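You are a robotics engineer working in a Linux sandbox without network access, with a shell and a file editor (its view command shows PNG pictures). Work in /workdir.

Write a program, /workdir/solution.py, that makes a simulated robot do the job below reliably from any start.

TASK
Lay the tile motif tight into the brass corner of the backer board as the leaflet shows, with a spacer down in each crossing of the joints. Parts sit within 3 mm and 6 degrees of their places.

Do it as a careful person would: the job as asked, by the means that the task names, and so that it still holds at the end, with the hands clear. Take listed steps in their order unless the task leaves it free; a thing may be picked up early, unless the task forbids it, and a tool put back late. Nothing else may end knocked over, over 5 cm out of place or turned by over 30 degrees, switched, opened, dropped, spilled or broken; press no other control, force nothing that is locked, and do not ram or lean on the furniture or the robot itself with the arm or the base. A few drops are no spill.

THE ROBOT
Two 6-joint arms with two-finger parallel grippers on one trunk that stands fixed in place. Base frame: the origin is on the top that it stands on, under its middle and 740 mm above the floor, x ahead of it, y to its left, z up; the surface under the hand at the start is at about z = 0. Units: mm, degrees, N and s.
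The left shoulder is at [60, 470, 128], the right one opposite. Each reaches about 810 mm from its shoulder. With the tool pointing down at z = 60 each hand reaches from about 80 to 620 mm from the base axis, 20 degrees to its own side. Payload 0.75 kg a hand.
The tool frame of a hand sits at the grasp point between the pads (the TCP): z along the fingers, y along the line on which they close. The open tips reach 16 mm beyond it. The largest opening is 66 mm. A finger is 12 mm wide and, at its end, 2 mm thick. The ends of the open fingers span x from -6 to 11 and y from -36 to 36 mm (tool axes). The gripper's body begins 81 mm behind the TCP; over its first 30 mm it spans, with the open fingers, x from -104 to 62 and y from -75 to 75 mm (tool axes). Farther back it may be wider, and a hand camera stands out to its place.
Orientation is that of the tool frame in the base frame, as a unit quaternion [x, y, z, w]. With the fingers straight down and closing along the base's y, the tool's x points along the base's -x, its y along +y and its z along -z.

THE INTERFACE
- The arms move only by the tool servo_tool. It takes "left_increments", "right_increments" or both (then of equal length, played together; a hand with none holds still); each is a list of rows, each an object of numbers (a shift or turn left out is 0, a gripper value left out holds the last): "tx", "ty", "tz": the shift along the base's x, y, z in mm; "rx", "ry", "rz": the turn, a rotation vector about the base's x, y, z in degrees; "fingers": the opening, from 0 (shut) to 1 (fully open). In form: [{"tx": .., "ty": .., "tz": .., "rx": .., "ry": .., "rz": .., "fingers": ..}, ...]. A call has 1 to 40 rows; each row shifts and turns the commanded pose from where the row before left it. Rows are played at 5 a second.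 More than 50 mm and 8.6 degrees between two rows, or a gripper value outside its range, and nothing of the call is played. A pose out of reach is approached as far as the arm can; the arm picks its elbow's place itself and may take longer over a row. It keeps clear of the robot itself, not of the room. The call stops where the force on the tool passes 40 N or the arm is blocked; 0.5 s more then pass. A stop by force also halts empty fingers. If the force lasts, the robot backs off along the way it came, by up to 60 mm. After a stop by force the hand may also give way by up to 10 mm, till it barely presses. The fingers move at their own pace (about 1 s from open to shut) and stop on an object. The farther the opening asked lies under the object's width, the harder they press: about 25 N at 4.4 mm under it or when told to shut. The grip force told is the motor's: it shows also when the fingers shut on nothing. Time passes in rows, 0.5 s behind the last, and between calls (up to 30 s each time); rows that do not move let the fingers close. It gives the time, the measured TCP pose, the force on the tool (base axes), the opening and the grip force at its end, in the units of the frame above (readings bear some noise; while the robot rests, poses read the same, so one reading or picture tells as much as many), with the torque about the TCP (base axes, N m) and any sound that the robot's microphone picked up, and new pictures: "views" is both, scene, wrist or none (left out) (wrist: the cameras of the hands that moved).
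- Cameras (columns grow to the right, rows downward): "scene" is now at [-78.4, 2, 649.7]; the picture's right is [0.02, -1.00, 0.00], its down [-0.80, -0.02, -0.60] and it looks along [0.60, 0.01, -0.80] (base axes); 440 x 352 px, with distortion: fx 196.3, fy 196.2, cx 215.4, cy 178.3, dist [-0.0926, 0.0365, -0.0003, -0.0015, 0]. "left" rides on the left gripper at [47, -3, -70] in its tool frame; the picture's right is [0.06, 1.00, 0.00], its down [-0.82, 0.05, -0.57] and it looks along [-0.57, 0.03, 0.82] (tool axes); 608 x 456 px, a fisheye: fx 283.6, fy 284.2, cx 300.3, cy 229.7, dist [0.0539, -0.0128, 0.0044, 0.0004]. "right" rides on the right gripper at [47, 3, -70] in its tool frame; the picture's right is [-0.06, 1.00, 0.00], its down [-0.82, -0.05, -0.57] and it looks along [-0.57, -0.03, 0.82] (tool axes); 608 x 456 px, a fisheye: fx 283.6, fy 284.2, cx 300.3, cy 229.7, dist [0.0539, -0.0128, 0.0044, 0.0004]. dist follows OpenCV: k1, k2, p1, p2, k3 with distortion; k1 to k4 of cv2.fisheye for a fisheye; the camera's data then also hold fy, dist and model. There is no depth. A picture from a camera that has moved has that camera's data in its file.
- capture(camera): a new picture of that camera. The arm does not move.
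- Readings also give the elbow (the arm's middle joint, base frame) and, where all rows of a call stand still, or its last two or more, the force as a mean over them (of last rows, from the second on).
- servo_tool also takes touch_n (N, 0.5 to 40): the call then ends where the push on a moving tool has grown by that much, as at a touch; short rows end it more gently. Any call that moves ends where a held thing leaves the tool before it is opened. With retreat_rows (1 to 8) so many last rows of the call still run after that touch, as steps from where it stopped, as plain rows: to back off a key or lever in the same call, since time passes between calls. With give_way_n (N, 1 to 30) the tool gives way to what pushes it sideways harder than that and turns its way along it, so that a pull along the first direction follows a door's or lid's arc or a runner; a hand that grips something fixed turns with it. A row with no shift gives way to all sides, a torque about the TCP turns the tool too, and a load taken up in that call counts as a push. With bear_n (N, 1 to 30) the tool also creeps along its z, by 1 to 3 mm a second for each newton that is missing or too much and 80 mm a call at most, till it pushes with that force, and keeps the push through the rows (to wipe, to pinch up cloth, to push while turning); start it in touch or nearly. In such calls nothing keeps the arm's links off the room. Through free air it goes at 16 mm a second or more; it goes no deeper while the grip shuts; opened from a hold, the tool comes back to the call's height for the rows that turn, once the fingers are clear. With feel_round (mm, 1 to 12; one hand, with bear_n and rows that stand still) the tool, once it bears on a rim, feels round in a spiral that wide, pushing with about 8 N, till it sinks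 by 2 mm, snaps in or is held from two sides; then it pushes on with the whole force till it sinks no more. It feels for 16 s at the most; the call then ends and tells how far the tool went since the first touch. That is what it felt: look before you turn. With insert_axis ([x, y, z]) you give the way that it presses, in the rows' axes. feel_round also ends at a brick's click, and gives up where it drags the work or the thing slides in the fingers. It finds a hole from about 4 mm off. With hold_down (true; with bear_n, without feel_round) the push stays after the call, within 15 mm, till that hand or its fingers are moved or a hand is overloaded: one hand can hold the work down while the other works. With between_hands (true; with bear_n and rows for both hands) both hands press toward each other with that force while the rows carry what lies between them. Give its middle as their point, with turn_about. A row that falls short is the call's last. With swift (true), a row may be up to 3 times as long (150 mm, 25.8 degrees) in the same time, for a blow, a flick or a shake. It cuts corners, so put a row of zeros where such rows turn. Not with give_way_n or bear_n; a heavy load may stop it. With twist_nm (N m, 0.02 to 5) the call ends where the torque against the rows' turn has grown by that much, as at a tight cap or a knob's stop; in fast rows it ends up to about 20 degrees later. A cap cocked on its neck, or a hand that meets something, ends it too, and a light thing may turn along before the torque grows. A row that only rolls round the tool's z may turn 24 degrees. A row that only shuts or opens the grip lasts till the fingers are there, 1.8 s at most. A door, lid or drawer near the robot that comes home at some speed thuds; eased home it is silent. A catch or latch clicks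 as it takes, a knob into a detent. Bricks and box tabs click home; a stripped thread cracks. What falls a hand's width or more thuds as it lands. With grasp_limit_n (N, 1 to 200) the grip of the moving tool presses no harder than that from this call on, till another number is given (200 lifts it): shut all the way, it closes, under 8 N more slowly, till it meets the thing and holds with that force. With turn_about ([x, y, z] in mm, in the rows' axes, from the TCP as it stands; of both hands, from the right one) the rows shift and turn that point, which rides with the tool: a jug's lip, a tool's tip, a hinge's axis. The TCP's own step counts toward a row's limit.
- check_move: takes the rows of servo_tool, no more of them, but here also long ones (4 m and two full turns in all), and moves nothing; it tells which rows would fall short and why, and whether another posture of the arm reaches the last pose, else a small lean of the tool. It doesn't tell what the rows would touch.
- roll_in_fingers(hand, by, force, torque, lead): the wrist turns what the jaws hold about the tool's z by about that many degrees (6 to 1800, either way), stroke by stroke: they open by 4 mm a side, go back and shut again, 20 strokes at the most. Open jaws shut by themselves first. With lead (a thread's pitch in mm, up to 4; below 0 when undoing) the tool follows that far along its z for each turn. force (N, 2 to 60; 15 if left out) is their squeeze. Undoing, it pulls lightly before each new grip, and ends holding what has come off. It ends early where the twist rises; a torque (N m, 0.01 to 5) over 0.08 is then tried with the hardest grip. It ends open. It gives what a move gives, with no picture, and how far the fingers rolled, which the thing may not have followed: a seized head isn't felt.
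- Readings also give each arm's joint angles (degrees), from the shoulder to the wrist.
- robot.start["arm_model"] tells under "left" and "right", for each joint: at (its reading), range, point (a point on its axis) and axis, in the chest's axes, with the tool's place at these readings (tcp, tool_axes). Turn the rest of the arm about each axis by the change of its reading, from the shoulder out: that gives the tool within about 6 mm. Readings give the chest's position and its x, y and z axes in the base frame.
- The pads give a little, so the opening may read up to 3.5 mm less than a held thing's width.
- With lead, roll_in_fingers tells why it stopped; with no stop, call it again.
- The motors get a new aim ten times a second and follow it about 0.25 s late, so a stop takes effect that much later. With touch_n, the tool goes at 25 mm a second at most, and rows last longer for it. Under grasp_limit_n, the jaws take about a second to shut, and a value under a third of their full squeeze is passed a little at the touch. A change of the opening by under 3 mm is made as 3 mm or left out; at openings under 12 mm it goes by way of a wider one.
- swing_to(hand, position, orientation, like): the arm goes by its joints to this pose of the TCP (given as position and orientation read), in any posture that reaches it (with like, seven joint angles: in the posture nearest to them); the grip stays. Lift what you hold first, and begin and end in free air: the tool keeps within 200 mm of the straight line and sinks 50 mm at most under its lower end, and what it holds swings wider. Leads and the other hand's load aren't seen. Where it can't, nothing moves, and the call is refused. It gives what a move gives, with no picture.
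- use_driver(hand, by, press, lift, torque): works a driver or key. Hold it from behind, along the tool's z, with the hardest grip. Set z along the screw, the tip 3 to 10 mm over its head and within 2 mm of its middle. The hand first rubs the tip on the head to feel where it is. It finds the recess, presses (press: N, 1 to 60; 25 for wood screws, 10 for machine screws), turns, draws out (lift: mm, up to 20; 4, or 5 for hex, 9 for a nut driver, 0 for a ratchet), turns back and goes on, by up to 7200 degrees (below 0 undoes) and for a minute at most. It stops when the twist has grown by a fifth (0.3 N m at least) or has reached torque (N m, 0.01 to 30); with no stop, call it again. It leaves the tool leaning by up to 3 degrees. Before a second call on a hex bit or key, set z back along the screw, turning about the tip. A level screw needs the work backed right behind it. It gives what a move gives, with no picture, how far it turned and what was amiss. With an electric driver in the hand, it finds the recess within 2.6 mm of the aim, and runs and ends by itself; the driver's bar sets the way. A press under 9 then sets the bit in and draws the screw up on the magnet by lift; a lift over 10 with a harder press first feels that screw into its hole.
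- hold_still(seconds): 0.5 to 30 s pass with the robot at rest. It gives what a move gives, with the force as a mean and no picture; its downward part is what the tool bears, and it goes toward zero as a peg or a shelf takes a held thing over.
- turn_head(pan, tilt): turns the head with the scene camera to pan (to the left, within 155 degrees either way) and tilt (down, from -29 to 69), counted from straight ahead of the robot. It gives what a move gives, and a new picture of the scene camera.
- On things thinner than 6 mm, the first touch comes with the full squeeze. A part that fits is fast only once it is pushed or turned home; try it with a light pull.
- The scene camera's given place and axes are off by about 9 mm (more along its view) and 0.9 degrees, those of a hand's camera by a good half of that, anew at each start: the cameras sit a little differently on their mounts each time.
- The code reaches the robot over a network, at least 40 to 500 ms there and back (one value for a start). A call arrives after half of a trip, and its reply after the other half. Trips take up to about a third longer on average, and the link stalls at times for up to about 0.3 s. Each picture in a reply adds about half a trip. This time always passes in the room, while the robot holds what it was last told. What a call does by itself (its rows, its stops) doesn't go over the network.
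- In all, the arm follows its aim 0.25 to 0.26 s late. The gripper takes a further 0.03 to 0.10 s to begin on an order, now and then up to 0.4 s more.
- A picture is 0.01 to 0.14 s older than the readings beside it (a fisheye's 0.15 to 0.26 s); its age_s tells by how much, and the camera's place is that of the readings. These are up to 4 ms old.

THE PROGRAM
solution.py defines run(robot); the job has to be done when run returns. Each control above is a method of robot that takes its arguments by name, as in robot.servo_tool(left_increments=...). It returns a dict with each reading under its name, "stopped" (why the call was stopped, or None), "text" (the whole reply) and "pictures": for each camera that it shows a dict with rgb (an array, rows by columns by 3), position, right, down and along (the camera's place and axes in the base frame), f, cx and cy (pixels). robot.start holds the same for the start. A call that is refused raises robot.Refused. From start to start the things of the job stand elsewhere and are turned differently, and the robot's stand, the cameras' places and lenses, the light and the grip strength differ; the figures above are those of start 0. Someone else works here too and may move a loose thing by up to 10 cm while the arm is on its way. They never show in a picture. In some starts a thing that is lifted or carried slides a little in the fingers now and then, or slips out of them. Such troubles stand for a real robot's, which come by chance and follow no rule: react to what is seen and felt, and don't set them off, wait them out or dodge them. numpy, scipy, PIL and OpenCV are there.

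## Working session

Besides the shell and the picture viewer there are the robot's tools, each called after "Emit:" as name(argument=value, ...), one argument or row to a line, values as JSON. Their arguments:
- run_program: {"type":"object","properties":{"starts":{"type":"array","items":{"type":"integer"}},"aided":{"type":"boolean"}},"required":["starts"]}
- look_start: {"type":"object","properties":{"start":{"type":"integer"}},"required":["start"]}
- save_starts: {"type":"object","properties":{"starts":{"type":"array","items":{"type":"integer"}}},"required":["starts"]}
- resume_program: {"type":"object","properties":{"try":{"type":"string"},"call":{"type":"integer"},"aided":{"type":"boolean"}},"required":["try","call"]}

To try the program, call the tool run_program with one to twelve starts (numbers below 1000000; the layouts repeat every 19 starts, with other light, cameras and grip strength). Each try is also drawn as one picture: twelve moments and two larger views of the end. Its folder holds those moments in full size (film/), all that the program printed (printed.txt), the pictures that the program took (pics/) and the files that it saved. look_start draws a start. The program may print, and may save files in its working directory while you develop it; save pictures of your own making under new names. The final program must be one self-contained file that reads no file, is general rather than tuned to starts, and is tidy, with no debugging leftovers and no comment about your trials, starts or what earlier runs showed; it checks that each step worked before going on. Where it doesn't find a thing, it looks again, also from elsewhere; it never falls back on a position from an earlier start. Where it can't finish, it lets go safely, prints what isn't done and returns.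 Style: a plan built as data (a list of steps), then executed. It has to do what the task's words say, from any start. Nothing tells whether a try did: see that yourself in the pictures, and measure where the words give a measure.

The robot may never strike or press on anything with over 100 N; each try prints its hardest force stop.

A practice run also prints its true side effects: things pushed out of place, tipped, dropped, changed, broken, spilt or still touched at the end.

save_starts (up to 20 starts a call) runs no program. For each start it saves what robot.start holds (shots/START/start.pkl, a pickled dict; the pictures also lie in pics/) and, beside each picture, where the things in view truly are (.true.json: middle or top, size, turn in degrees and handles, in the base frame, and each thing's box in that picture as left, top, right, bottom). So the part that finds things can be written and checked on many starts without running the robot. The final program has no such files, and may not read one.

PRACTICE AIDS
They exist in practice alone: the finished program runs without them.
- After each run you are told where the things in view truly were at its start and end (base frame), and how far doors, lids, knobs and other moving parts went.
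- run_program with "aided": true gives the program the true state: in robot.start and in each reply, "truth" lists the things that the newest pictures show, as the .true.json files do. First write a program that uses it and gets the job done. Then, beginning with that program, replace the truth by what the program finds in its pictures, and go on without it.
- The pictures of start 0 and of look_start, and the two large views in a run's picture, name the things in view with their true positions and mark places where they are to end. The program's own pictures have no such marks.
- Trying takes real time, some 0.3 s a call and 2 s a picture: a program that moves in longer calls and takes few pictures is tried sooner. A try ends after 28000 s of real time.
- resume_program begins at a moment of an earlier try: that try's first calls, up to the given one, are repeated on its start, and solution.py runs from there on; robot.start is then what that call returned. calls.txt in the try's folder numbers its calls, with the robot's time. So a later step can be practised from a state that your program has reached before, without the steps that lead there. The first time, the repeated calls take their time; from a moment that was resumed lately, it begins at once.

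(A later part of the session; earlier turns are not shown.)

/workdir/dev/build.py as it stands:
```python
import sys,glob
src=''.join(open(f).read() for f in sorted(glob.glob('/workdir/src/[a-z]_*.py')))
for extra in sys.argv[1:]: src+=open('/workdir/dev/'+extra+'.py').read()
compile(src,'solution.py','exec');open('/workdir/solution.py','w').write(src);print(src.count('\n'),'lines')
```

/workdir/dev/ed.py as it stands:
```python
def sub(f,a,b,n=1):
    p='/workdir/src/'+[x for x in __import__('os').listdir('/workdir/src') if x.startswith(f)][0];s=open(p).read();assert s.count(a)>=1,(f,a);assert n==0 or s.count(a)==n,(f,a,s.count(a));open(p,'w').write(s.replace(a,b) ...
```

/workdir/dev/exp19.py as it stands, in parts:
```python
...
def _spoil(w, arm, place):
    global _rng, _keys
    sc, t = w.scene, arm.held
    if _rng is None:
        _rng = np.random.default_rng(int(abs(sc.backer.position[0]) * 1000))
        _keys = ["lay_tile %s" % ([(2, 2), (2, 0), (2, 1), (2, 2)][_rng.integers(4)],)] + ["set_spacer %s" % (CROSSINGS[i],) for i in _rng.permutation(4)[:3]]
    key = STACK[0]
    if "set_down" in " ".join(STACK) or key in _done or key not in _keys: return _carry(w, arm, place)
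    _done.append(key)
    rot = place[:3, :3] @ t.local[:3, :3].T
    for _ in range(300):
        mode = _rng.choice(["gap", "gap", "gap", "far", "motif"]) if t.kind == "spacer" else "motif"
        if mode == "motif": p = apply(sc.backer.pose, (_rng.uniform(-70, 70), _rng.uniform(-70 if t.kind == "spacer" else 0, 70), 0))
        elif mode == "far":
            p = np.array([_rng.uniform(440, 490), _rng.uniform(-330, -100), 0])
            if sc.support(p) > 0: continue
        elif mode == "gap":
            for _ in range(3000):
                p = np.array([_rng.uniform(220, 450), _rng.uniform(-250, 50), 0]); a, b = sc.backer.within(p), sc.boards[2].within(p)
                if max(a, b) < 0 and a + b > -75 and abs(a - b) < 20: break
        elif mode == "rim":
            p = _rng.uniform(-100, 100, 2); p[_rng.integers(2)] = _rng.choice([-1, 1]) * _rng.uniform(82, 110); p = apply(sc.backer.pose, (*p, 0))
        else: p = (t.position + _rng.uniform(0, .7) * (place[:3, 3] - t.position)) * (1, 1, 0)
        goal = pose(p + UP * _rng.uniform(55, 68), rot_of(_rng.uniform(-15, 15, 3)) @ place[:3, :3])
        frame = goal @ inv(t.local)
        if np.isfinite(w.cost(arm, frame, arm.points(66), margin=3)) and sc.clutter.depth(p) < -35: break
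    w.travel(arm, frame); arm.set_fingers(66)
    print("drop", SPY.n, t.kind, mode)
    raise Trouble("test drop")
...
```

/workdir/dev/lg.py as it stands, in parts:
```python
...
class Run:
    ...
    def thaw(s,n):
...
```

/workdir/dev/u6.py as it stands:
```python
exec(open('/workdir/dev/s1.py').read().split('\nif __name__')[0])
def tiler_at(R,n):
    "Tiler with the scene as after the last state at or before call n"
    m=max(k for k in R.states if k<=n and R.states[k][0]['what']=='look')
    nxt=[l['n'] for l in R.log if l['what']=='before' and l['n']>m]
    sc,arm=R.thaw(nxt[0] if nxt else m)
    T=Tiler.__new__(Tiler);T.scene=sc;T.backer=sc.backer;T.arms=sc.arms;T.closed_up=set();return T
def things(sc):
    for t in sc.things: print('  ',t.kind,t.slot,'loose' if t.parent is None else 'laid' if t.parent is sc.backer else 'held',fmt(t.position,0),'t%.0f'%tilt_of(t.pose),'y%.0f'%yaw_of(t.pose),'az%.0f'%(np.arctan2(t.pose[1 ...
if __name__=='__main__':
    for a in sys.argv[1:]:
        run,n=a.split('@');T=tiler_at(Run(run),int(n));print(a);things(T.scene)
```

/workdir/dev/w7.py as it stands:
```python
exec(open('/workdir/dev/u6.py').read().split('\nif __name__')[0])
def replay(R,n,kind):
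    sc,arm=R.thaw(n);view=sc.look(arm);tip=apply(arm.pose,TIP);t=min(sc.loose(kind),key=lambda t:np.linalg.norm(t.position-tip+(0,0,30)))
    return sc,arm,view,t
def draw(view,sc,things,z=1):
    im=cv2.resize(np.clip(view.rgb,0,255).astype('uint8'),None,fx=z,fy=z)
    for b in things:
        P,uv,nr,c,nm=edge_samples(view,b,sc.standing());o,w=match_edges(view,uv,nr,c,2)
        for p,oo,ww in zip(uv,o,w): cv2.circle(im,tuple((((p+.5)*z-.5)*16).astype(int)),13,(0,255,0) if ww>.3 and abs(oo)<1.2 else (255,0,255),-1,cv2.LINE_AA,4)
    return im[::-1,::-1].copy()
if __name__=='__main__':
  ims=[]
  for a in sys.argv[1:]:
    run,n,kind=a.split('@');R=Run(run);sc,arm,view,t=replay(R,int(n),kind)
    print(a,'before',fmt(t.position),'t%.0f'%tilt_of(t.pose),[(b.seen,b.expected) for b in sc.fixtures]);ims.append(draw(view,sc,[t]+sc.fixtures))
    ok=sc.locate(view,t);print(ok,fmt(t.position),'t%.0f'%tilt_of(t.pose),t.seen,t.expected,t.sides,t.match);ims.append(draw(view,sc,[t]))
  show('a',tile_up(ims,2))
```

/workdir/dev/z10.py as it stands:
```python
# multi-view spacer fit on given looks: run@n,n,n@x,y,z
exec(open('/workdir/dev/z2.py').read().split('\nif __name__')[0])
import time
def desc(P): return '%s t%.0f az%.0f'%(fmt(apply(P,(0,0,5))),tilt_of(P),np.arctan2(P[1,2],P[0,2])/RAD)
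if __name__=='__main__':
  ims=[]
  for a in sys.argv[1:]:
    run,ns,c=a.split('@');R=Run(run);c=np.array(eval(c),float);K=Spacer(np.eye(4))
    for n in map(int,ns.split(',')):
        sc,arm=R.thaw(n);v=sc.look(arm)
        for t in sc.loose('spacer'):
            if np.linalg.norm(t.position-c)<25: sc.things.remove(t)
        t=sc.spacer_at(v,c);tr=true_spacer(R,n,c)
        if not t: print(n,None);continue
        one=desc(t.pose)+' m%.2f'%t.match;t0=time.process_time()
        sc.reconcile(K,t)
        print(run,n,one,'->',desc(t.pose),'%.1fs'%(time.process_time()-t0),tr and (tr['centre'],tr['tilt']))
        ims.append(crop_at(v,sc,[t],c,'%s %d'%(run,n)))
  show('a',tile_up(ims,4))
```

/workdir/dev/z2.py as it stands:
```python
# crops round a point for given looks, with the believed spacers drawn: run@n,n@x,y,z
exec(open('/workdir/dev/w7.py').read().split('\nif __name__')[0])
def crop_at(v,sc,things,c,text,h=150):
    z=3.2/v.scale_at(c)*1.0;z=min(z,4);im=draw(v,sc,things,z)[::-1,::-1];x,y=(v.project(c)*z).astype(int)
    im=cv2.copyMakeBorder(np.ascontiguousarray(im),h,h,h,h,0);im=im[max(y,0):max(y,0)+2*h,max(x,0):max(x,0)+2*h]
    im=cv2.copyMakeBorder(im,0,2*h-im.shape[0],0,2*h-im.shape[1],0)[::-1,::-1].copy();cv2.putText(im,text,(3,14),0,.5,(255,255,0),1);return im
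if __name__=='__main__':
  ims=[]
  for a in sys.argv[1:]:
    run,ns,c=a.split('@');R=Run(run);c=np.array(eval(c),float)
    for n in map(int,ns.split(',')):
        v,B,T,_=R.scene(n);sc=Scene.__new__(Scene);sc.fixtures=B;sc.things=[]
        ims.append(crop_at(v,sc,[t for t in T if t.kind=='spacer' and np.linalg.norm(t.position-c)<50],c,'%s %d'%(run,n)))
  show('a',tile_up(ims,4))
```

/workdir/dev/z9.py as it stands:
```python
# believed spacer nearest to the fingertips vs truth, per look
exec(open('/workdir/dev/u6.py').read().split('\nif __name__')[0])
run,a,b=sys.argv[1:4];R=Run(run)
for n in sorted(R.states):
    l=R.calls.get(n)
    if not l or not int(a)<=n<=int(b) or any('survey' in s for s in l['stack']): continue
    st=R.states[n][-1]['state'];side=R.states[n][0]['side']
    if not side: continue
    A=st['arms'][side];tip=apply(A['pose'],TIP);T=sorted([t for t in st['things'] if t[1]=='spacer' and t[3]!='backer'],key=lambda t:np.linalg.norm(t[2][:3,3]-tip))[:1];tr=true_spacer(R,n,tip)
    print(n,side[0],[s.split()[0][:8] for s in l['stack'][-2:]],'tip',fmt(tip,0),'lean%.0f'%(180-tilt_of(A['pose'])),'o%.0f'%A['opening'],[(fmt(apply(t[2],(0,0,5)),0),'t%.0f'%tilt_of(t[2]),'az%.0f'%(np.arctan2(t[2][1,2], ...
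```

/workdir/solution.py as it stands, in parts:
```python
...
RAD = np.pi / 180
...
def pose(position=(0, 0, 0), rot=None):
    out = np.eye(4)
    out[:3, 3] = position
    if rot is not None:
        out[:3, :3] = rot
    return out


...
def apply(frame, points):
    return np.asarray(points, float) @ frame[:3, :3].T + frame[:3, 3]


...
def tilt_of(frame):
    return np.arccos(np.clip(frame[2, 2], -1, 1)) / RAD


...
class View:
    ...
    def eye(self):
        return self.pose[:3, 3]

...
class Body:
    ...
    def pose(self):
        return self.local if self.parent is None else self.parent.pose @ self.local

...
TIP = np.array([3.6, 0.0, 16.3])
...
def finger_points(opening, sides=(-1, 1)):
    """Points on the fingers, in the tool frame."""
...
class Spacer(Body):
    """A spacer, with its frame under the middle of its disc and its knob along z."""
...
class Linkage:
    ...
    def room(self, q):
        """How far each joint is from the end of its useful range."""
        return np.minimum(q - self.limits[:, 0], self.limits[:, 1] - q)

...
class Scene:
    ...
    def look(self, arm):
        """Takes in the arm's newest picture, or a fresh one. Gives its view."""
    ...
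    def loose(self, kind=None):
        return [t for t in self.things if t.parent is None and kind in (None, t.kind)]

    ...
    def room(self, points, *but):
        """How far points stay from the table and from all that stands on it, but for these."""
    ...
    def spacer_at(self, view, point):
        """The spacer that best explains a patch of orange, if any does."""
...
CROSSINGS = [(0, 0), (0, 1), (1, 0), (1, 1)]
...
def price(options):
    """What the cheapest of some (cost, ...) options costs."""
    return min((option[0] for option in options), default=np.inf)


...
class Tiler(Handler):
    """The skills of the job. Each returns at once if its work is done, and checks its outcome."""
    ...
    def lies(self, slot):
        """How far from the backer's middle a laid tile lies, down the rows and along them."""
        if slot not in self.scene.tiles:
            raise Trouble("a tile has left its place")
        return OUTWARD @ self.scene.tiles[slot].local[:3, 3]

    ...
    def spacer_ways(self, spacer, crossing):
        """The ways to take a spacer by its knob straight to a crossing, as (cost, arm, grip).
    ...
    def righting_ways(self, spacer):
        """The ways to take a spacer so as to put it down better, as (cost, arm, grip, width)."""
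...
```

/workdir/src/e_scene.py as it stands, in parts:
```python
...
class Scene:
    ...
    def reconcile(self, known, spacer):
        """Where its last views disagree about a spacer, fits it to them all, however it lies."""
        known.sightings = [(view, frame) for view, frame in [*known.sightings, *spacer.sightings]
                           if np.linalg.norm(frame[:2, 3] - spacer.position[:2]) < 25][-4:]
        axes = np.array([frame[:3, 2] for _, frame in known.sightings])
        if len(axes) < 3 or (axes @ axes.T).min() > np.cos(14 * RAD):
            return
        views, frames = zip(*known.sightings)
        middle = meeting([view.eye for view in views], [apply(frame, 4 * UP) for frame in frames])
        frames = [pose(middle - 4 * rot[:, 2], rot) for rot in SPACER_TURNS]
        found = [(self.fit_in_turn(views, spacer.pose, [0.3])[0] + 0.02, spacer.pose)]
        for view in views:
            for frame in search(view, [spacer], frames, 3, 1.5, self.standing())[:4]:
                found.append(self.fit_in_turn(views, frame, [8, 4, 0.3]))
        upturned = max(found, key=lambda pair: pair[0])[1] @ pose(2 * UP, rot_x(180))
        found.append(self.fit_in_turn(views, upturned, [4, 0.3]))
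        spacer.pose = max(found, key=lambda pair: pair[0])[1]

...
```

```bash
cd /workdir; cat > /tmp/e1.py <<'EOF'
exec(open('/workdir/dev/ed.py').read())
sub('e','''        """Where its last views disagree about a spacer, fits it to them all, however it lies."""''','''        """Where its last views leave a spacer in doubt, fits it to them all, however it lies."""''')
sub('e','''(axes @ axes.T).min() > np.cos(14 * RAD):''','''((axes @ axes.T).min() > np.cos(14 * RAD) and spacer.match > 0.78):''')
EOF
python3 /tmp/e1.py; cat > dev/z12.py <<'EOF'
exec(open('/workdir/dev/z10.py').read().split('\nif __name__')[0])
for a in sys.argv[1:]:
    run,ns,c=a.split('@');R=Run(run);c=np.array(eval(c),float);K=Spacer(np.eye(4))
    for n in map(int,ns.split(',')):
        sc,arm=R.thaw(n);v=sc.look(arm)
        for t in sc.loose('spacer'):
            if np.linalg.norm(t.position-c)<25: sc.things.remove(t)
        t=sc.spacer_at(v,c);sc.reconcile(K,t)
    sc.things.append(t);T=Tiler.__new__(Tiler);T.scene=sc;T.backer=sc.backer;T.arms=sc.arms;T.closed_up=set()
    cr=[c for c in CROSSINGS if c not in sc.spacers][0]
    W=T.spacer_ways(t,cr);print(run,desc(t.pose),'direct',len(W),price(W))
    W=sorted(T.righting_ways(t),key=lambda w:w[0])
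    for w in W[:5]:
        f=t.pose@w[2];print('  %.2f'%w[0],w[1].side,w[3],'tip',fmt(apply(f,TIP)),'lean %.0f'%(180-tilt_of(f)),'room %.1f'%sc.room(apply(f,finger_points(w[3]+8)),t))
EOF
python3 dev/z12.py 019:96@290,291,292@326,37,47 019:99@391,392,393,394@456,-275,28; python3 dev/build.py; awk 'length>100' solution.py
```

```text
019:96 (327.7 37.4 47.5) t29 az-105 direct 42 0.5650450915072913
  0.01 left 12.0 tip (327.0 34.6 48.8) lean 1 room 12.7
  0.01 left 26.0 tip (328.3 39.3 40.0) lean 1 room 3.9
  0.02 left 12.0 tip (326.9 34.1 48.8) lean 7 room 12.2
  0.05 left 26.0 tip (328.1 38.7 40.0) lean 7 room 3.4
  0.07 left 12.0 tip (327.1 35.2 48.8) lean 9 room 12.0
019:99 (454.2 -275.5 27.6) t76 az135 direct 0 inf
  1.40 right 12.0 tip (450.1 -271.4 25.0) lean 1 room 0.9
  1.55 right 12.0 tip (450.1 -271.4 25.0) lean 1 room 0.9
  1.67 right 12.0 tip (450.5 -271.8 25.1) lean 8 room 0.2
  1.73 right 12.0 tip (450.5 -271.8 25.1) lean 8 room 0.2
  1.80 right 12.0 tip (450.9 -272.2 25.2) lean 16 room -0.4
2495 lines
```

```bash
cd /workdir; sed 's/\["gap", "gap", "gap", "far", "motif"\]/["motif", "motif", "motif", "gap", "way", "way"]/' dev/exp19.py > dev/exp20.py; python3 dev/build.py harness exp20; cp -r src old/src_020; timeout 500 python3 dev/mock.py 3 2>&1 | tail -5
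```

```text
2594 lines
3 sim 598 s, 306 calls, 190 pics, cpu 17 lc0 lt19 rc0 lb21 ly0 rb0 lc0 rt0 lc0 ls0 rs0 rs0 rs0
```

Emit:
run_program(
  starts=[96,99,100,101,102,103,104,105],
  aided=true,
)

```text
start 96: the program ran to its end; ended at 1252 s after 483 calls; force stops 0; side effects: none; picture: runs/020_start96/film.png
truly, at the start (base frame, mm): backer board middle [354.0, -21.0, 18.0], turned -89.0 degrees; corner tile middle [248.0, 354.0, 17.0], turned -2.0 degrees; plain tile middle [395.0, 371.0, 14.0], turned -109.0 degrees; corner tile middle [265.0, 279.0, 17.0], turned 65.0 degrees; plain tile middle [344.0, 157.0, 17.0], turned 137.0 degrees; plain tile middle [437.0, 146.0, 17.0], turned 60.0 degrees; plain tile middle [265.0, -196.0, 29.0], turned -96.0 degrees; corner tile middle [204.0, 198.0, 16.0], turned -107.0 degrees; plain tile middle [248.0, -355.0, 29.0], turned -96.0 degrees; corner tile middle [257.0, -276.0, 29.0], turned -6.0 degrees; tile spacer middle [364.0, -237.0, 29.0], turned -96.0 degrees; tile spacer middle [353.0, -336.0, 29.0], turned -96.0 degrees; tile spacer middle [443.0, -246.0, 29.0], turned -96.0 degrees; tile spacer middle [482.0, -305.0, 13.0], turned 19.0 degrees; spacer parts board middle [326.0, -283.0, 12.0], turned -96.0 degrees; tile parts board middle [348.0, 243.0, 6.0], turned -88.0 degrees
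truly, at the end (base frame, mm): backer board middle [354.0, -21.0, 18.0], turned -89.0 degrees; corner tile middle [302.0, -76.0, 31.0], turned 91.0 degrees; plain tile middle [301.0, -22.0, 31.0], turned 91.0 degrees; corner tile middle [406.0, 33.0, 31.0], turned -89.0 degrees; plain tile middle [353.0, 32.0, 31.0], turned 1.0 degrees; plain tile middle [354.0, -21.0, 31.0], turned 1.0 degrees; plain tile middle [355.0, -74.0, 31.0], turned -179.0 degrees; corner tile middle [300.0, 31.0, 31.0], turned 1.0 degrees; plain tile middle [407.0, -20.0, 31.0], turned -179.0 degrees; corner tile middle [409.0, -72.0, 31.0], turned -178.0 degrees; tile spacer middle [328.0, -48.0, 41.0], turned 92.0 degrees; tile spacer middle [381.0, 6.0, 41.0], turned -179.0 degrees; tile spacer middle [381.0, -47.0, 41.0], turned -179.0 degrees; tile spacer middle [327.0, 5.0, 41.0], turned 1.0 degrees; spacer parts board middle [326.0, -283.0, 12.0], turned -96.0 degrees; tile parts board middle [348.0, 243.0, 6.0], turned -88.0 degrees
truly, parts that move: cabinet jack pump lever turns from 0 (shut) to 10 (open) degrees: -0 at the start, -0 to -0 on the way, -0 at the end; cabinet jack release button slides from 0 (shut) to 3 (open) mm: -0 at the start, -0 to -0 on the way, -0 at the end
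lay the corner tile in row 3, column 1: the left arm stopped short: stopped in row 9 (left hand): the held thing left the tool; the commanded pose is now the measured one
drop 248 corner motif
lay the corner tile in row 3, column 3: test drop
lay the corner tile in row 3, column 3: a corner part is not where it was
drop 306 spacer way
set spacer 1: test drop
drop 336 spacer way
set spacer 2: test drop
drop 376 spacer gap
set spacer 3: test drop
The motif is laid and its spacers are set.

start 99: the program ran to its end; ended at 1150 s after 482 calls; force stops 0; side effects: none; picture: runs/020_start99/film.png
truly, at the start (base frame, mm): backer board middle [318.0, -81.0, 18.0], turned -89.0 degrees; corner tile middle [434.0, 197.0, 17.0], turned -17.0 degrees; plain tile middle [470.0, 315.0, 15.0], turned 84.0 degrees; corner tile middle [359.0, 275.0, 17.0], turned -81.0 degrees; plain tile middle [313.0, 181.0, 17.0], turned 75.0 degrees; plain tile middle [270.0, 319.0, 17.0], turned 136.0 degrees; plain tile middle [280.0, -245.0, 29.0], turned -90.0 degrees; corner tile middle [205.0, 142.0, 17.0], turned -42.0 degrees; plain tile middle [280.0, -405.0, 29.0], turned -90.0 degrees; corner tile middle [280.0, -325.0, 29.0], turned 0.0 degrees; tile spacer middle [382.0, -275.0, 29.0], turned -90.0 degrees; tile spacer middle [381.0, -453.0, 12.0], turned 56.0 degrees; tile spacer middle [571.0, -422.0, 10.0], turned 91.0 degrees; tile spacer middle [503.0, -332.0, 13.0], turned 125.0 degrees; spacer parts board middle [350.0, -325.0, 12.0], turned -90.0 degrees; tile parts board middle [344.0, 202.0, 6.0], turned -94.0 degrees
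truly, at the end (base frame, mm): backer board middle [318.0, -81.0, 18.0], turned -89.0 degrees; corner tile middle [370.0, -27.0, 31.0], turned -89.0 degrees; plain tile middle [265.0, -83.0, 31.0], turned 1.0 degrees; corner tile middle [264.0, -30.0, 31.0], turned 1.0 degrees; plain tile middle [318.0, -28.0, 31.0], turned -179.0 degrees; plain tile middle [318.0, -81.0, 31.0], turned -89.0 degrees; plain tile middle [319.0, -135.0, 31.0], turned 1.0 degrees; corner tile middle [373.0, -132.0, 31.0], turned -178.0 degrees; plain tile middle [371.0, -80.0, 31.0], turned 90.0 degrees; corner tile middle [267.0, -136.0, 31.0], turned 91.0 degrees; tile spacer middle [291.0, -55.0, 41.0], turned 91.0 degrees; tile spacer middle [345.0, -54.0, 41.0], turned -89.0 degrees; tile spacer middle [292.0, -109.0, 41.0], turned 91.0 degrees; tile spacer middle [345.0, -107.0, 41.0], turned 92.0 degrees; spacer parts board middle [350.0, -325.0, 12.0], turned -90.0 degrees; tile parts board middle [345.0, 202.0, 6.0], turned -94.0 degrees
truly, parts that move: cabinet jack pump lever turns from 0 (shut) to 10 (open) degrees: -0 at the start, -0 to -0 on the way, -0 at the end; cabinet jack release button slides from 0 (shut) to 3 (open) mm: -0 at the start, -0 to -0 on the way, -0 at the end; cabinet jack lifting plate slides from 0 (shut) to 200 (open) mm: -0 at the start, -0 to -0 on the way, -0 at the end
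lay the corner tile in row 1, column 3: the fingers do not get down round a corner part
drop 254 corner motif
lay the corner tile in row 3, column 3: test drop
drop 299 spacer motif
set spacer 1: test drop
set spacer 2: a spacer part is not where it was
drop 354 spacer gap
set spacer 2: test drop
drop 382 spacer motif
set spacer 3: test drop
The motif is laid and its spacers are set.

start 100: the program ran to its end; ended at 1334 s after 493 calls; force stops 0; side effects: none; picture: runs/020_start100/film.png
truly, at the start (base frame, mm): backer board middle [322.0, -6.0, 18.0], turned -87.0 degrees; corner tile middle [392.0, 217.0, 17.0], turned -88.0 degrees; plain tile middle [238.0, 176.0, 17.0], turned 20.0 degrees; corner tile middle [309.0, 343.0, 17.0], turned 66.0 degrees; plain tile middle [321.0, 196.0, 17.0], turned -176.0 degrees; plain tile middle [201.0, 274.0, 15.0], turned -36.0 degrees; plain tile middle [209.0, -223.0, 29.0], turned -79.0 degrees; corner tile middle [396.0, 370.0, 14.0], turned 106.0 degrees; plain tile middle [238.0, -380.0, 29.0], turned -79.0 degrees; corner tile middle [223.0, -302.0, 29.0], turned 11.0 degrees; tile spacer middle [315.0, -234.0, 29.0], turned -79.0 degrees; tile spacer middle [333.0, -332.0, 29.0], turned -79.0 degrees; tile spacer middle [464.0, -227.0, 12.0], turned -15.0 degrees; tile spacer middle [412.0, -317.0, 29.0], turned -79.0 degrees; spacer parts board middle [292.0, -289.0, 12.0], turned -79.0 degrees; tile parts board middle [350.0, 245.0, 6.0], turned -90.0 degrees
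truly, at the end (base frame, mm): backer board middle [322.0, -6.0, 18.0], turned -87.0 degrees; corner tile middle [271.0, -62.0, 31.0], turned 92.0 degrees; plain tile middle [375.0, -4.0, 31.0], turned 3.0 degrees; corner tile middle [373.0, 49.0, 31.0], turned -87.0 degrees; plain tile middle [319.0, 47.0, 31.0], turned -177.0 degrees; plain tile middle [322.0, -6.0, 31.0], turned 93.0 degrees; plain tile middle [324.0, -59.0, 31.0], turned -87.0 degrees; corner tile middle [266.0, 44.0, 31.0], turned 3.0 degrees; plain tile middle [269.0, -9.0, 31.0], turned 93.0 degrees; corner tile middle [378.0, -57.0, 31.0], turned -177.0 degrees; tile spacer middle [348.0, 22.0, 41.0], turned -177.0 degrees; tile spacer middle [350.0, -32.0, 41.0], turned -87.0 degrees; tile spacer middle [297.0, -34.0, 41.0], turned 3.0 degrees; tile spacer middle [294.0, 19.0, 41.0], turned -176.0 degrees; spacer parts board middle [292.0, -289.0, 12.0], turned -79.0 degrees; tile parts board middle [350.0, 245.0, 6.0], turned -90.0 degrees
truly, parts that move: cabinet jack release button slides from 0 (shut) to 3 (open) mm: -0 at the start, -0 to -0 on the way, -0 at the end
drop 153 corner motif
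lay the corner tile in row 3, column 1: test drop
drop 281 spacer gap
set spacer 1: test drop
drop 315 spacer way
set spacer 2: test drop
drop 417 spacer motif
set spacer 4: test drop
The motif is laid and its spacers are set.

start 101: the program ran to its end; ended at 1124 s after 451 calls; force stops 0; side effects: none; picture: runs/020_start101/film.png
truly, at the start (base frame, mm): backer board middle [278.0, 23.0, 18.0], turned -179.0 degrees; corner tile middle [390.0, 215.0, 17.0], turned 170.0 degrees; plain tile middle [378.0, 366.0, 17.0], turned 25.0 degrees; corner tile middle [305.0, 340.0, 17.0], turned -90.0 degrees; plain tile middle [314.0, 261.0, 17.0], turned 149.0 degrees; plain tile middle [249.0, 175.0, 15.0], turned -89.0 degrees; plain tile middle [211.0, -146.0, 29.0], turned -88.0 degrees; corner tile middle [157.0, 265.0, 16.0], turned -131.0 degrees; plain tile middle [215.0, -306.0, 29.0], turned -88.0 degrees; corner tile middle [213.0, -226.0, 29.0], turned 2.0 degrees; tile spacer middle [314.0, -173.0, 29.0], turned -88.0 degrees; tile spacer middle [369.0, -392.0, 10.0], turned -171.0 degrees; tile spacer middle [394.0, -171.0, 29.0], turned -88.0 degrees; tile spacer middle [440.0, -231.0, 13.0], turned 130.0 degrees; spacer parts board middle [283.0, -224.0, 12.0], turned -88.0 degrees; orange t-shirt middle [574.0, 9.0, 50.0], its own corners (two of the hem, then the upper outer ends) [[673.0, -34.0, 6.0], [640.0, -15.0, 5.0], [670.0, 49.0, 35.0], [670.0, 34.0, 8.0]], the middle of its top edge [515.0, 31.0, 82.0], 13% lying open
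truly, at the end (base frame, mm): backer board middle [278.0, 23.0, 18.0], turned -179.0 degrees; corner tile middle [226.0, -32.0, 31.0], turned 91.0 degrees; plain tile middle [276.0, 76.0, 31.0], turned 91.0 degrees; corner tile middle [224.0, 75.0, 31.0], turned 1.0 degrees; plain tile middle [331.0, 25.0, 31.0], turned -178.0 degrees; plain tile middle [278.0, 23.0, 31.0], turned -179.0 degrees; plain tile middle [225.0, 21.0, 31.0], turned 2.0 degrees; corner tile middle [330.0, 77.0, 31.0], turned -89.0 degrees; plain tile middle [279.0, -30.0, 31.0], turned 1.0 degrees; corner tile middle [332.0, -29.0, 31.0], turned -179.0 degrees; tile spacer middle [252.0, -5.0, 41.0], turned -178.0 degrees; tile spacer middle [304.0, 50.0, 41.0], turned -89.0 degrees; tile spacer middle [251.0, 49.0, 41.0], turned 1.0 degrees; tile spacer middle [305.0, -3.0, 41.0], turned 3.0 degrees; tile parts board middle [300.0, 295.0, 6.0], turned -90.0 degrees; spacer parts board middle [283.0, -225.0, 12.0], turned -89.0 degrees
lay the teal tile in row 1, column 2: a teal part is not where it was
drop 203 teal motif
lay the teal tile in row 3, column 2: test drop
drop 278 spacer motif
set spacer 1: test drop
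drop 316 spacer way
set spacer 3: test drop
drop 366 spacer way
set spacer 4: test drop
The motif is laid and its spacers are set.

start 102: the program ran to its end; ended at 1362 s after 486 calls; force stops 0; side effects: none; picture: runs/020_start102/film.png
truly, at the start (base frame, mm): backer board middle [369.0, -18.0, 18.0], turned -89.0 degrees; corner tile middle [421.0, 372.0, 14.0], turned -158.0 degrees; plain tile middle [425.0, 277.0, 17.0], turned -73.0 degrees; corner tile middle [325.0, 309.0, 17.0], turned -10.0 degrees; plain tile middle [355.0, 200.0, 17.0], turned -90.0 degrees; plain tile middle [219.0, 351.0, 17.0], turned -49.0 degrees; plain tile middle [255.0, -227.0, 29.0], turned -85.0 degrees; corner tile middle [250.0, 224.0, 17.0], turned -92.0 degrees; plain tile middle [268.0, -387.0, 29.0], turned -85.0 degrees; corner tile middle [262.0, -307.0, 29.0], turned 5.0 degrees; tile spacer middle [359.0, -249.0, 29.0], turned -85.0 degrees; tile spacer middle [367.0, -348.0, 29.0], turned -85.0 degrees; tile spacer middle [479.0, -219.0, 13.0], turned 67.0 degrees; tile spacer middle [447.0, -341.0, 29.0], turned -85.0 degrees; spacer parts board middle [331.0, -301.0, 12.0], turned -85.0 degrees; tile parts board middle [350.0, 245.0, 6.0], turned -90.0 degrees
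truly, at the end (base frame, mm): backer board middle [369.0, -18.0, 18.0], turned -89.0 degrees; corner tile middle [316.0, -74.0, 31.0], turned 91.0 degrees; plain tile middle [315.0, -20.0, 31.0], turned -179.0 degrees; corner tile middle [421.0, 36.0, 31.0], turned -89.0 degrees; plain tile middle [368.0, 35.0, 31.0], turned 91.0 degrees; plain tile middle [369.0, -18.0, 31.0], turned 91.0 degrees; plain tile middle [370.0, -73.0, 31.0], turned 91.0 degrees; corner tile middle [315.0, 34.0, 31.0], turned 1.0 degrees; plain tile middle [422.0, -16.0, 31.0], turned 91.0 degrees; corner tile middle [423.0, -70.0, 31.0], turned -180.0 degrees; tile spacer middle [397.0, -44.0, 41.0], turned 91.0 degrees; tile spacer middle [396.0, 9.0, 41.0], turned -179.0 degrees; tile spacer middle [342.0, 8.0, 41.0], turned 91.0 degrees; tile spacer middle [490.0, 28.0, 10.0], turned -44.0 degrees; spacer parts board middle [330.0, -301.0, 12.0], turned -85.0 degrees; tile parts board middle [350.0, 246.0, 6.0], turned -90.0 degrees
truly, parts that move: cabinet jack release button slides from 0 (shut) to 3 (open) mm: -0 at the start, -0 to -0 on the way, -0 at the end
lay the blue tile in row 2, column 1: the left arm stopped short: stopped in row 6 (left hand): the held thing left the tool; the commanded pose is now the measured one
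drop 225 teal motif
lay the teal tile in row 3, column 2: test drop
drop 324 spacer motif
set spacer 2: test drop
drop 371 spacer motif
set spacer 3: test drop
set spacer 4: no hand can right a spacer
set spacer 4: no hand can right a spacer
set spacer 4: no hand can right a spacer
set spacer 4: no hand can right a spacer
set spacer 4: no hand can right a spacer
set spacer 4: no hand can right a spacer
set spacer 4: no hand can right a spacer
Not done: set spacer 4; close up the joints; check the motif

start 103: the program ran to its end; ended at 1071 s after 433 calls; force stops 0; side effects: none; picture: runs/020_start103/film.png
truly, at the start (base frame, mm): backer board middle [347.0, 47.0, 18.0], turned 91.0 degrees; corner tile middle [449.0, 278.0, 17.0], turned -66.0 degrees; plain tile middle [357.0, 339.0, 17.0], turned -140.0 degrees; corner tile middle [343.0, 419.0, 14.0], turned -4.0 degrees; plain tile middle [458.0, 392.0, 17.0], turned 10.0 degrees; plain tile middle [222.0, 396.0, 17.0], turned -126.0 degrees; plain tile middle [280.0, -145.0, 29.0], turned -90.0 degrees; corner tile middle [272.0, 290.0, 17.0], turned 106.0 degrees; plain tile middle [280.0, -305.0, 29.0], turned -90.0 degrees; corner tile middle [280.0, -225.0, 29.0], turned 0.0 degrees; tile spacer middle [382.0, -175.0, 29.0], turned -90.0 degrees; tile spacer middle [428.0, -94.0, 13.0], turned 62.0 degrees; tile spacer middle [503.0, -231.0, 13.0], turned 122.0 degrees; tile spacer middle [153.0, -276.0, 10.0], turned -142.0 degrees; spacer parts board middle [350.0, -225.0, 12.0], turned -90.0 degrees; tile parts board middle [333.0, 294.0, 6.0], turned -88.0 degrees
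truly, at the end (base frame, mm): backer board middle [346.0, 47.0, 18.0], turned 91.0 degrees; corner tile middle [400.0, -5.0, 31.0], turned -179.0 degrees; plain tile middle [400.0, 49.0, 31.0], turned 0.0 degrees; corner tile middle [293.0, 100.0, 31.0], turned 1.0 degrees; plain tile middle [346.0, 101.0, 31.0], turned 91.0 degrees; plain tile middle [347.0, 48.0, 31.0], turned 1.0 degrees; plain tile middle [347.0, -6.0, 31.0], turned 1.0 degrees; corner tile middle [399.0, 101.0, 31.0], turned -89.0 degrees; plain tile middle [293.0, 47.0, 31.0], turned -179.0 degrees; corner tile middle [294.0, -7.0, 31.0], turned 91.0 degrees; tile spacer middle [319.0, 74.0, 41.0], turned 91.0 degrees; tile spacer middle [320.0, 20.0, 41.0], turned -90.0 degrees; tile spacer middle [373.0, 75.0, 41.0], turned 91.0 degrees; tile spacer middle [374.0, 21.0, 41.0], turned -179.0 degrees; tile parts board middle [333.0, 294.0, 6.0], turned -88.0 degrees; spacer parts board middle [350.0, -225.0, 12.0], turned -90.0 degrees
drop 187 teal motif
lay the teal tile in row 3, column 2: test drop
drop 259 spacer way
set spacer 1: test drop
drop 287 spacer way
set spacer 2: test drop
drop 315 spacer gap
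set spacer 3: test drop
The motif is laid and its spacers are set.

start 104: the program ran to its end; ended at 1473 s after 551 calls; force stops 0; side effects: none; picture: runs/020_start104/film.png
truly, at the start (base frame, mm): backer board middle [286.0, 28.0, 18.0], turned -94.0 degrees; corner tile middle [387.0, 232.0, 17.0], turned 82.0 degrees; plain tile middle [314.0, 418.0, 15.0], turned -36.0 degrees; corner tile middle [286.0, 327.0, 17.0], turned -178.0 degrees; plain tile middle [301.0, 224.0, 17.0], turned 91.0 degrees; plain tile middle [168.0, 317.0, 17.0], turned -101.0 degrees; plain tile middle [230.0, -145.0, 29.0], turned -90.0 degrees; corner tile middle [203.0, 197.0, 17.0], turned -35.0 degrees; plain tile middle [230.0, -305.0, 29.0], turned -90.0 degrees; corner tile middle [230.0, -225.0, 29.0], turned 0.0 degrees; tile spacer middle [164.0, -353.0, 13.0], turned 105.0 degrees; tile spacer middle [467.0, -212.0, 10.0], turned 89.0 degrees; tile spacer middle [307.0, -356.0, 13.0], turned 38.0 degrees; tile spacer middle [453.0, -336.0, 12.0], turned -75.0 degrees; spacer parts board middle [300.0, -225.0, 12.0], turned -90.0 degrees; orange t-shirt middle [574.0, 9.0, 50.0], its own corners (two of the hem, then the upper outer ends) [[673.0, -34.0, 6.0], [640.0, -16.0, 5.0], [670.0, 49.0, 35.0], [670.0, 34.0, 8.0]], the middle of its top edge [515.0, 30.0, 82.0], 13% lying open
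truly, at the end (base frame, mm): backer board middle [286.0, 29.0, 18.0], turned -94.0 degrees; corner tile middle [229.0, -22.0, 31.0], turned 86.0 degrees; plain tile middle [339.0, 26.0, 31.0], turned 176.0 degrees; corner tile middle [235.0, 86.0, 31.0], turned -4.0 degrees; plain tile middle [290.0, 82.0, 31.0], turned -4.0 degrees; plain tile middle [286.0, 29.0, 31.0], turned 86.0 degrees; plain tile middle [282.0, -25.0, 31.0], turned -4.0 degrees; corner tile middle [343.0, 78.0, 31.0], turned -94.0 degrees; plain tile middle [232.0, 32.0, 31.0], turned 86.0 degrees; corner tile middle [335.0, -29.0, 31.0], turned 176.0 degrees; tile spacer middle [311.0, 0.0, 41.0], turned -95.0 degrees; tile spacer middle [261.0, 57.0, 41.0], turned 86.0 degrees; tile spacer middle [314.0, 54.0, 41.0], turned 176.0 degrees; tile spacer middle [275.0, -94.0, 10.0], turned 150.0 degrees; tile parts board middle [299.0, 297.0, 6.0], turned -90.0 degrees; spacer parts board middle [299.0, -227.0, 12.0], turned -90.0 degrees
drop 227 corner motif
lay the corner tile in row 3, column 3: test drop
drop 291 spacer motif
set spacer 2: test drop
drop 348 spacer way
set spacer 3: test drop
drop 416 spacer gap
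set spacer 4: test drop
set spacer 4: the fingers do not get down round a spacer part
set spacer 4: the fingers do not get down round a spacer part
set spacer 4: the fingers do not get down round a spacer part
set spacer 4: the fingers do not get down round a spacer part
set spacer 4: the fingers do not get down round a spacer part
set spacer 4: the fingers do not get down round a spacer part
Not done: set spacer 4; close up the joints; check the motif

start 105: the program ran to its end; ended at 1520 s after 558 calls; force stops 0; side effects: none; picture: runs/020_start105/film.png
truly, at the start (base frame, mm): backer board middle [302.0, -13.0, 18.0], turned -86.0 degrees; corner tile middle [329.0, 369.0, 15.0], turned 112.0 degrees; plain tile middle [209.0, 209.0, 17.0], turned 82.0 degrees; corner tile middle [406.0, 366.0, 16.0], turned 95.0 degrees; plain tile middle [290.0, 287.0, 17.0], turned -94.0 degrees; plain tile middle [160.0, 313.0, 17.0], turned 29.0 degrees; plain tile middle [230.0, -195.0, 29.0], turned -90.0 degrees; corner tile middle [379.0, 158.0, 17.0], turned 170.0 degrees; plain tile middle [230.0, -355.0, 29.0], turned -90.0 degrees; corner tile middle [230.0, -275.0, 29.0], turned 0.0 degrees; tile spacer middle [476.0, -372.0, 10.0], turned -134.0 degrees; tile spacer middle [398.0, -414.0, 10.0], turned 97.0 degrees; tile spacer middle [412.0, -225.0, 29.0], turned -90.0 degrees; tile spacer middle [356.0, -424.0, 10.0], turned -14.0 degrees; spacer parts board middle [300.0, -275.0, 12.0], turned -90.0 degrees; tile parts board middle [299.0, 246.0, 6.0], turned -89.0 degrees
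truly, at the end (base frame, mm): backer board middle [302.0, -13.0, 18.0], turned -86.0 degrees; corner tile middle [351.0, 43.0, 31.0], turned -86.0 degrees; plain tile middle [249.0, -17.0, 31.0], turned 93.0 degrees; corner tile middle [246.0, 36.0, 31.0], turned 4.0 degrees; plain tile middle [299.0, 40.0, 31.0], turned 94.0 degrees; plain tile middle [302.0, -13.0, 31.0], turned -86.0 degrees; plain tile middle [305.0, -67.0, 31.0], turned 3.0 degrees; corner tile middle [252.0, -70.0, 31.0], turned 93.0 degrees; plain tile middle [355.0, -10.0, 31.0], turned 94.0 degrees; corner tile middle [358.0, -63.0, 31.0], turned -176.0 degrees; tile spacer middle [330.0, -38.0, 41.0], turned 93.0 degrees; tile spacer middle [277.0, -41.0, 41.0], turned -87.0 degrees; tile spacer middle [327.0, 15.0, 41.0], turned 4.0 degrees; tile spacer middle [274.0, 12.0, 41.0], turned 94.0 degrees; spacer parts board middle [300.0, -275.0, 12.0], turned -90.0 degrees; tile parts board middle [300.0, 245.0, 6.0], turned -89.0 degrees
truly, parts that move: cabinet jack release button slides from 0 (shut) to 3 (open) mm: -0 at the start, -0 to -0 on the way, -0 at the end
lay the blue tile in row 2, column 1: a blue part is not where it was
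lay the corner tile in row 3, column 1: a corner tile does not lie as it did
drop 247 corner motif
lay the corner tile in row 3, column 3: test drop
lay the corner tile in row 1, column 1: a corner part does not get to its place
drop 340 spacer motif
set spacer 1: test drop
drop 393 spacer motif
set spacer 2: test drop
drop 472 spacer way
set spacer 4: test drop
The motif is laid and its spacers are set.
```

```bash
cd /workdir; python3 dev/z9.py 020:104 416 560 | cut -c1-200 | head -40; python3 dev/lg.py tr 020:104 430 445 | cut -c1-200; python3 dev/z9.py 020:102 371 420 | cut -c1-200 | tail -12;  python3 dev/z2.py 020:104@428,429,430,431@275,-94,10
```

```text
429 r ['travel', 'cruise'] tip (272 -97 64) lean0 o66 [('(281 -99 10)', 't117', 'az-2', 'm0.85')] ('(278 -95 10)', 117)
430 r ['travel', 'cruise'] tip (294 -100 38) lean28 o49 [('(280 -99 11)', 't116', 'az-3', 'm0.85')] ('(278 -95 10)', 117)
431 r ['fetch_sp', 'take_spa'] tip (283 -99 20) lean27 o34 [('(280 -99 10)', 't117', 'az-2', 'm0.85')] ('(278 -95 10)', 117)
451 r ['travel', 'cruise'] tip (288 -104 62) lean15 o66 [('(281 -98 11)', 't116', 'az-5', 'm0.85')] ('(278 -94 10)', 116)
452 r ['travel', 'cruise'] tip (285 -103 41) lean15 o49 [('(280 -97 10)', 't117', 'az-5', 'm0.85')] ('(278 -94 10)', 116)
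453 r ['fetch_sp', 'take_spa'] tip (282 -98 20) lean15 o34 [('(280 -97 10)', 't116', 'az-4', 'm0.85')] ('(278 -94 10)', 116)
473 r ['travel', 'cruise'] tip (288 -104 62) lean15 o66 [('(281 -98 11)', 't116', 'az-5', 'm0.85')] ('(278 -94 10)', 116)
474 r ['travel', 'cruise'] tip (285 -108 36) lean22 o49 [('(281 -97 10)', 't117', 'az-5', 'm0.85')] ('(278 -94 10)', 116)
475 r ['fetch_sp', 'take_spa'] tip (282 -99 22) lean23 o34 [('(280 -97 10)', 't117', 'az-4', 'm0.85')] ('(278 -94 10)', 116)
495 r ['travel', 'cruise'] tip (289 -96 61) lean15 o66 [('(281 -97 11)', 't116', 'az-5', 'm0.85')] ('(278 -94 10)', 116)
496 r ['travel', 'cruise'] tip (293 -97 40) lean26 o49 [('(280 -97 11)', 't117', 'az-6', 'm0.85')] ('(278 -94 10)', 116)
497 r ['fetch_sp', 'take_spa'] tip (284 -97 20) lean27 o34 [('(280 -97 10)', 't117', 'az-6', 'm0.85')] ('(278 -94 10)', 116)
517 r ['travel', 'cruise'] tip (276 -94 63) lean0 o66 [('(280 -97 10)', 't116', 'az-5', 'm0.85')] ('(277 -94 10)', 116)
518 r ['travel', 'cruise'] tip (284 -106 38) lean21 o49 [('(280 -98 10)', 't116', 'az-5', 'm0.85')] ('(277 -94 10)', 116)
519 r ['fetch_sp', 'take_spa'] tip (279 -100 21) lean20 o34 [('(280 -97 10)', 't117', 'az-4', 'm0.85')] ('(277 -94 10)', 116)
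539 r ['travel', 'cruise'] tip (289 -97 64) lean15 o66 [('(280 -97 11)', 't116', 'az-5', 'm0.85')] ('(277 -94 10)', 116)
540 r ['travel', 'cruise'] tip (291 -95 39) lean26 o49 [('(279 -97 10)', 't118', 'az-7', 'm0.85')] ('(277 -94 10)', 116)
541 r ['fetch_sp', 'take_spa'] tip (282 -96 21) lean29 o34 [('(278 -98 10)', 't119', 'az-8', 'm0.85')] ('(277 -94 10)', 116)
430 r cruise r10 o48.6 g0 F(1 1 3) tip(123.8 13.4 37.8) B53/105 sp/l(123.2 -4.2 12.7) y24.7 t116.0 29/31 m0.85
431 r take_spac r4 o33.6 g0 F(2 3 2) tip(123.3 3.3 19.8) B26/47 sp/l(123.2 -4.1 12.8) y19.9 t117.2 29/31 m0.85
432 r close_on r5 o32.4 g0 F(3 -3 16) 
433 r close_on r4 o32.4 g0 F(6 -0 13) 
434 r close_on r4 o33.0 g0 F(-5 -12 8) 
435 r close_on r4 o32.7 g0 F(6 1 13) 
436 r close_on r4 o33.3 g0 F(-4 -9 8) 
437 r close_on r4 o32.4 g0 F(5 0 12) 
438 r close_on r4 o33.3 g0 F(-4 -11 6) 
439 r close_on r4 o32.7 g0 F(6 -0 12) tip(123.3 1.1 12.7) B26/47 sp/l(123.2 -4.1 12.8) y19.9 t117.2 29/31 m0.85
   !! the fingers do not get down round a spacer part
440 r free_hand r6 o33.6 g0 F(-0 -1 -4) 
441 r cruise r12 o65.7 g0 F(-6 -11 -5) tip(31.9 -19.5 164.1) B210/213 bl/b(54.5 -0.2 36.0) y-0.3 t0.0 55/55
442 r cruise r13 o65.7 g0 F(3 5 3) tip(321.0 -57.2 163.9) B32/32 sp/l(123.4 -3.8 12.5) y30.6 t116.4 29/31 m0.85
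443 r cruise r8 o65.7 g0 F(-5 -3 -2) tip(320.0 61.8 165.1) B68/68 sp/l(123.2 -3.9 12.5) y30.5 t116.4 29/31 m0.85
444 r cruise r8 o65.7 g0 F(-8 -3 -3) tip(310.9 169.0 163.2) B14/14 sp/l(123.1 -4.1 12.5) y30.5 t116.4 29/31 m0.85
445 r cruise r11 o65.7 g0 F(6 2 1) 
401 r ['fetch_sp', 'take_spa'] tip (425 -214 53) lean4 o20 [('(419 -216 37)', 't44', 'az-1', 'm0.86')] ('(426 -214 37)', 44)
405 r ['take_spa', 'close_on'] tip (423 -214 66) lean4 o11 [('(419 -214 68)', 't43', 'az-1', 'm0.92')] ('(427 -212 67)', 42)
406 r ['travel', 'cruise'] tip (335 12 73) lean41 o11 [('(338 10 72)', 't0', 'az-168', 'm0.93')] ('(342 10 72)', 1)
407 r ['sink', 'lower'] tip (336 11 53) lean41 o11 [('(338 9 52)', 't2', 'az-140', 'm0.90')] ('(343 9 52)', 1)
408 r ['sink', 'lower'] tip (335 10 52) lean40 o11 [('(338 8 51)', 't1', 'az-146', 'm0.89')] ('(342 9 50)', 1)
409 r ['set_spac', 'sink'] tip (335 12 50) lean41 o11 [('(338 10 49)', 't1', 'az-104', 'm0.88')] ('(343 11 48)', 1)
411 r ['sink', 'lower'] tip (335 11 52) lean41 o11 [('(338 9 51)', 't1', 'az25', 'm0.90')] ('(342 9 50)', 2)
412 r ['set_spac', 'sink'] tip (335 11 49) lean41 o11 [('(338 9 48)', 't0', 'az-95', 'm0.86')] ('(342 10 47)', 1)
414 r ['sink', 'lower'] tip (333 9 52) lean41 o11 [('(336 7 51)', 't0', 'az53', 'm0.88')] ('(341 8 50)', 1)
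415 r ['set_spac', 'sink'] tip (335 10 43) lean41 o11 [('(338 8 42)', 't1', 'az-162', 'm0.91')] ('(342 8 41)', 0)
417 r ['set_spac', 'let_go'] tip (335 10 62) lean41 o22 [('(486 25 10)', 't117', 'az-144', 'm0.74')] ('(342 8 41)', 0)
419 l ['travel', 'cruise'] tip (468 42 94) lean14 o66 [('(486 26 10)', 't117', 'az-143', 'm0.74')] ('(490 28 10)', 117)Traceback (most recent call last):
  File "/workdir/dev/z2.py", line 12, in <module>
    v,B,T,_=R.scene(n);sc=Scene.__new__(Scene);sc.fixtures=B;sc.things=[]
            ~~~~~~~^^^
  File "<string>", line 14, in scene
KeyError: 428
```

```bash
cd /workdir; python3 dev/z2.py 020:104@429,430,431,452@279,-97,10 020:102@419@486,26,10; python3 dev/lg.py im 020:102@419 020:104@429; mv view/a.png view/b.png;  python3 dev/z2.py 020:104@429,430,431,452@279,-97,10; cat dev/z7.py
```

```text
exec(open('/workdir/dev/u6.py').read().split('\nif __name__')[0])
import time
def ways(w,s):
    t=time.time();W=sorted(w.righting_ways(s),key=lambda x:x[0]);print(fmt(s.position),'t%.0f'%tilt_of(s.pose),'%.1fs'%(time.time()-t))
    for wd in (12,15,25,26):
        for c,a,g,_ in [x for x in W if x[3]==wd and np.isfinite(x[0])][:1]:
            f=s.pose@g;P=apply(f,finger_points(wd+8));print('    w',wd,'cost %.1f'%c,a.side,'lean %.0f'%(180-tilt_of(f)),'askew %.0f'%(np.arcsin(g[2,1])/RAD),'room %.1f'%w.scene.room(P,s),'high room %.1f'%w.scene.room(P[P[:,2]>P[:,2].min()+8],s),'tip z %.1f'%P[:,2].min())
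for run,n,c in(('017:84',391,(367,-98,10)),('018:87',305,(356,-100,22)),('018:95',297,(286,-142,22)),('018:95',430,(266,-145,10)),('018:92',365,(493,-165,10)),('017:86',467,(322,-18,45)),('017:89',457,(347,-70,10))):
    R=Run(run);n=min((k for k in R.states if R.states[k][0]['what']=='look'),key=lambda k:abs(k-n));w=tiler_at(R,n);sc,arm=R.thaw(n);v=sc.look(arm);old=None
    for t in sc.loose('spacer'):
        if np.linalg.norm(t.position-c)<25: sc.things.remove(t);old=t
    s=sc.spacer_at(v,np.array(c,float)) or old;sc.things.append(s);w.scene=sc;w.arms=sc.arms;w.backer=sc.backer;print(run,end=' ');ways(w,s)
```

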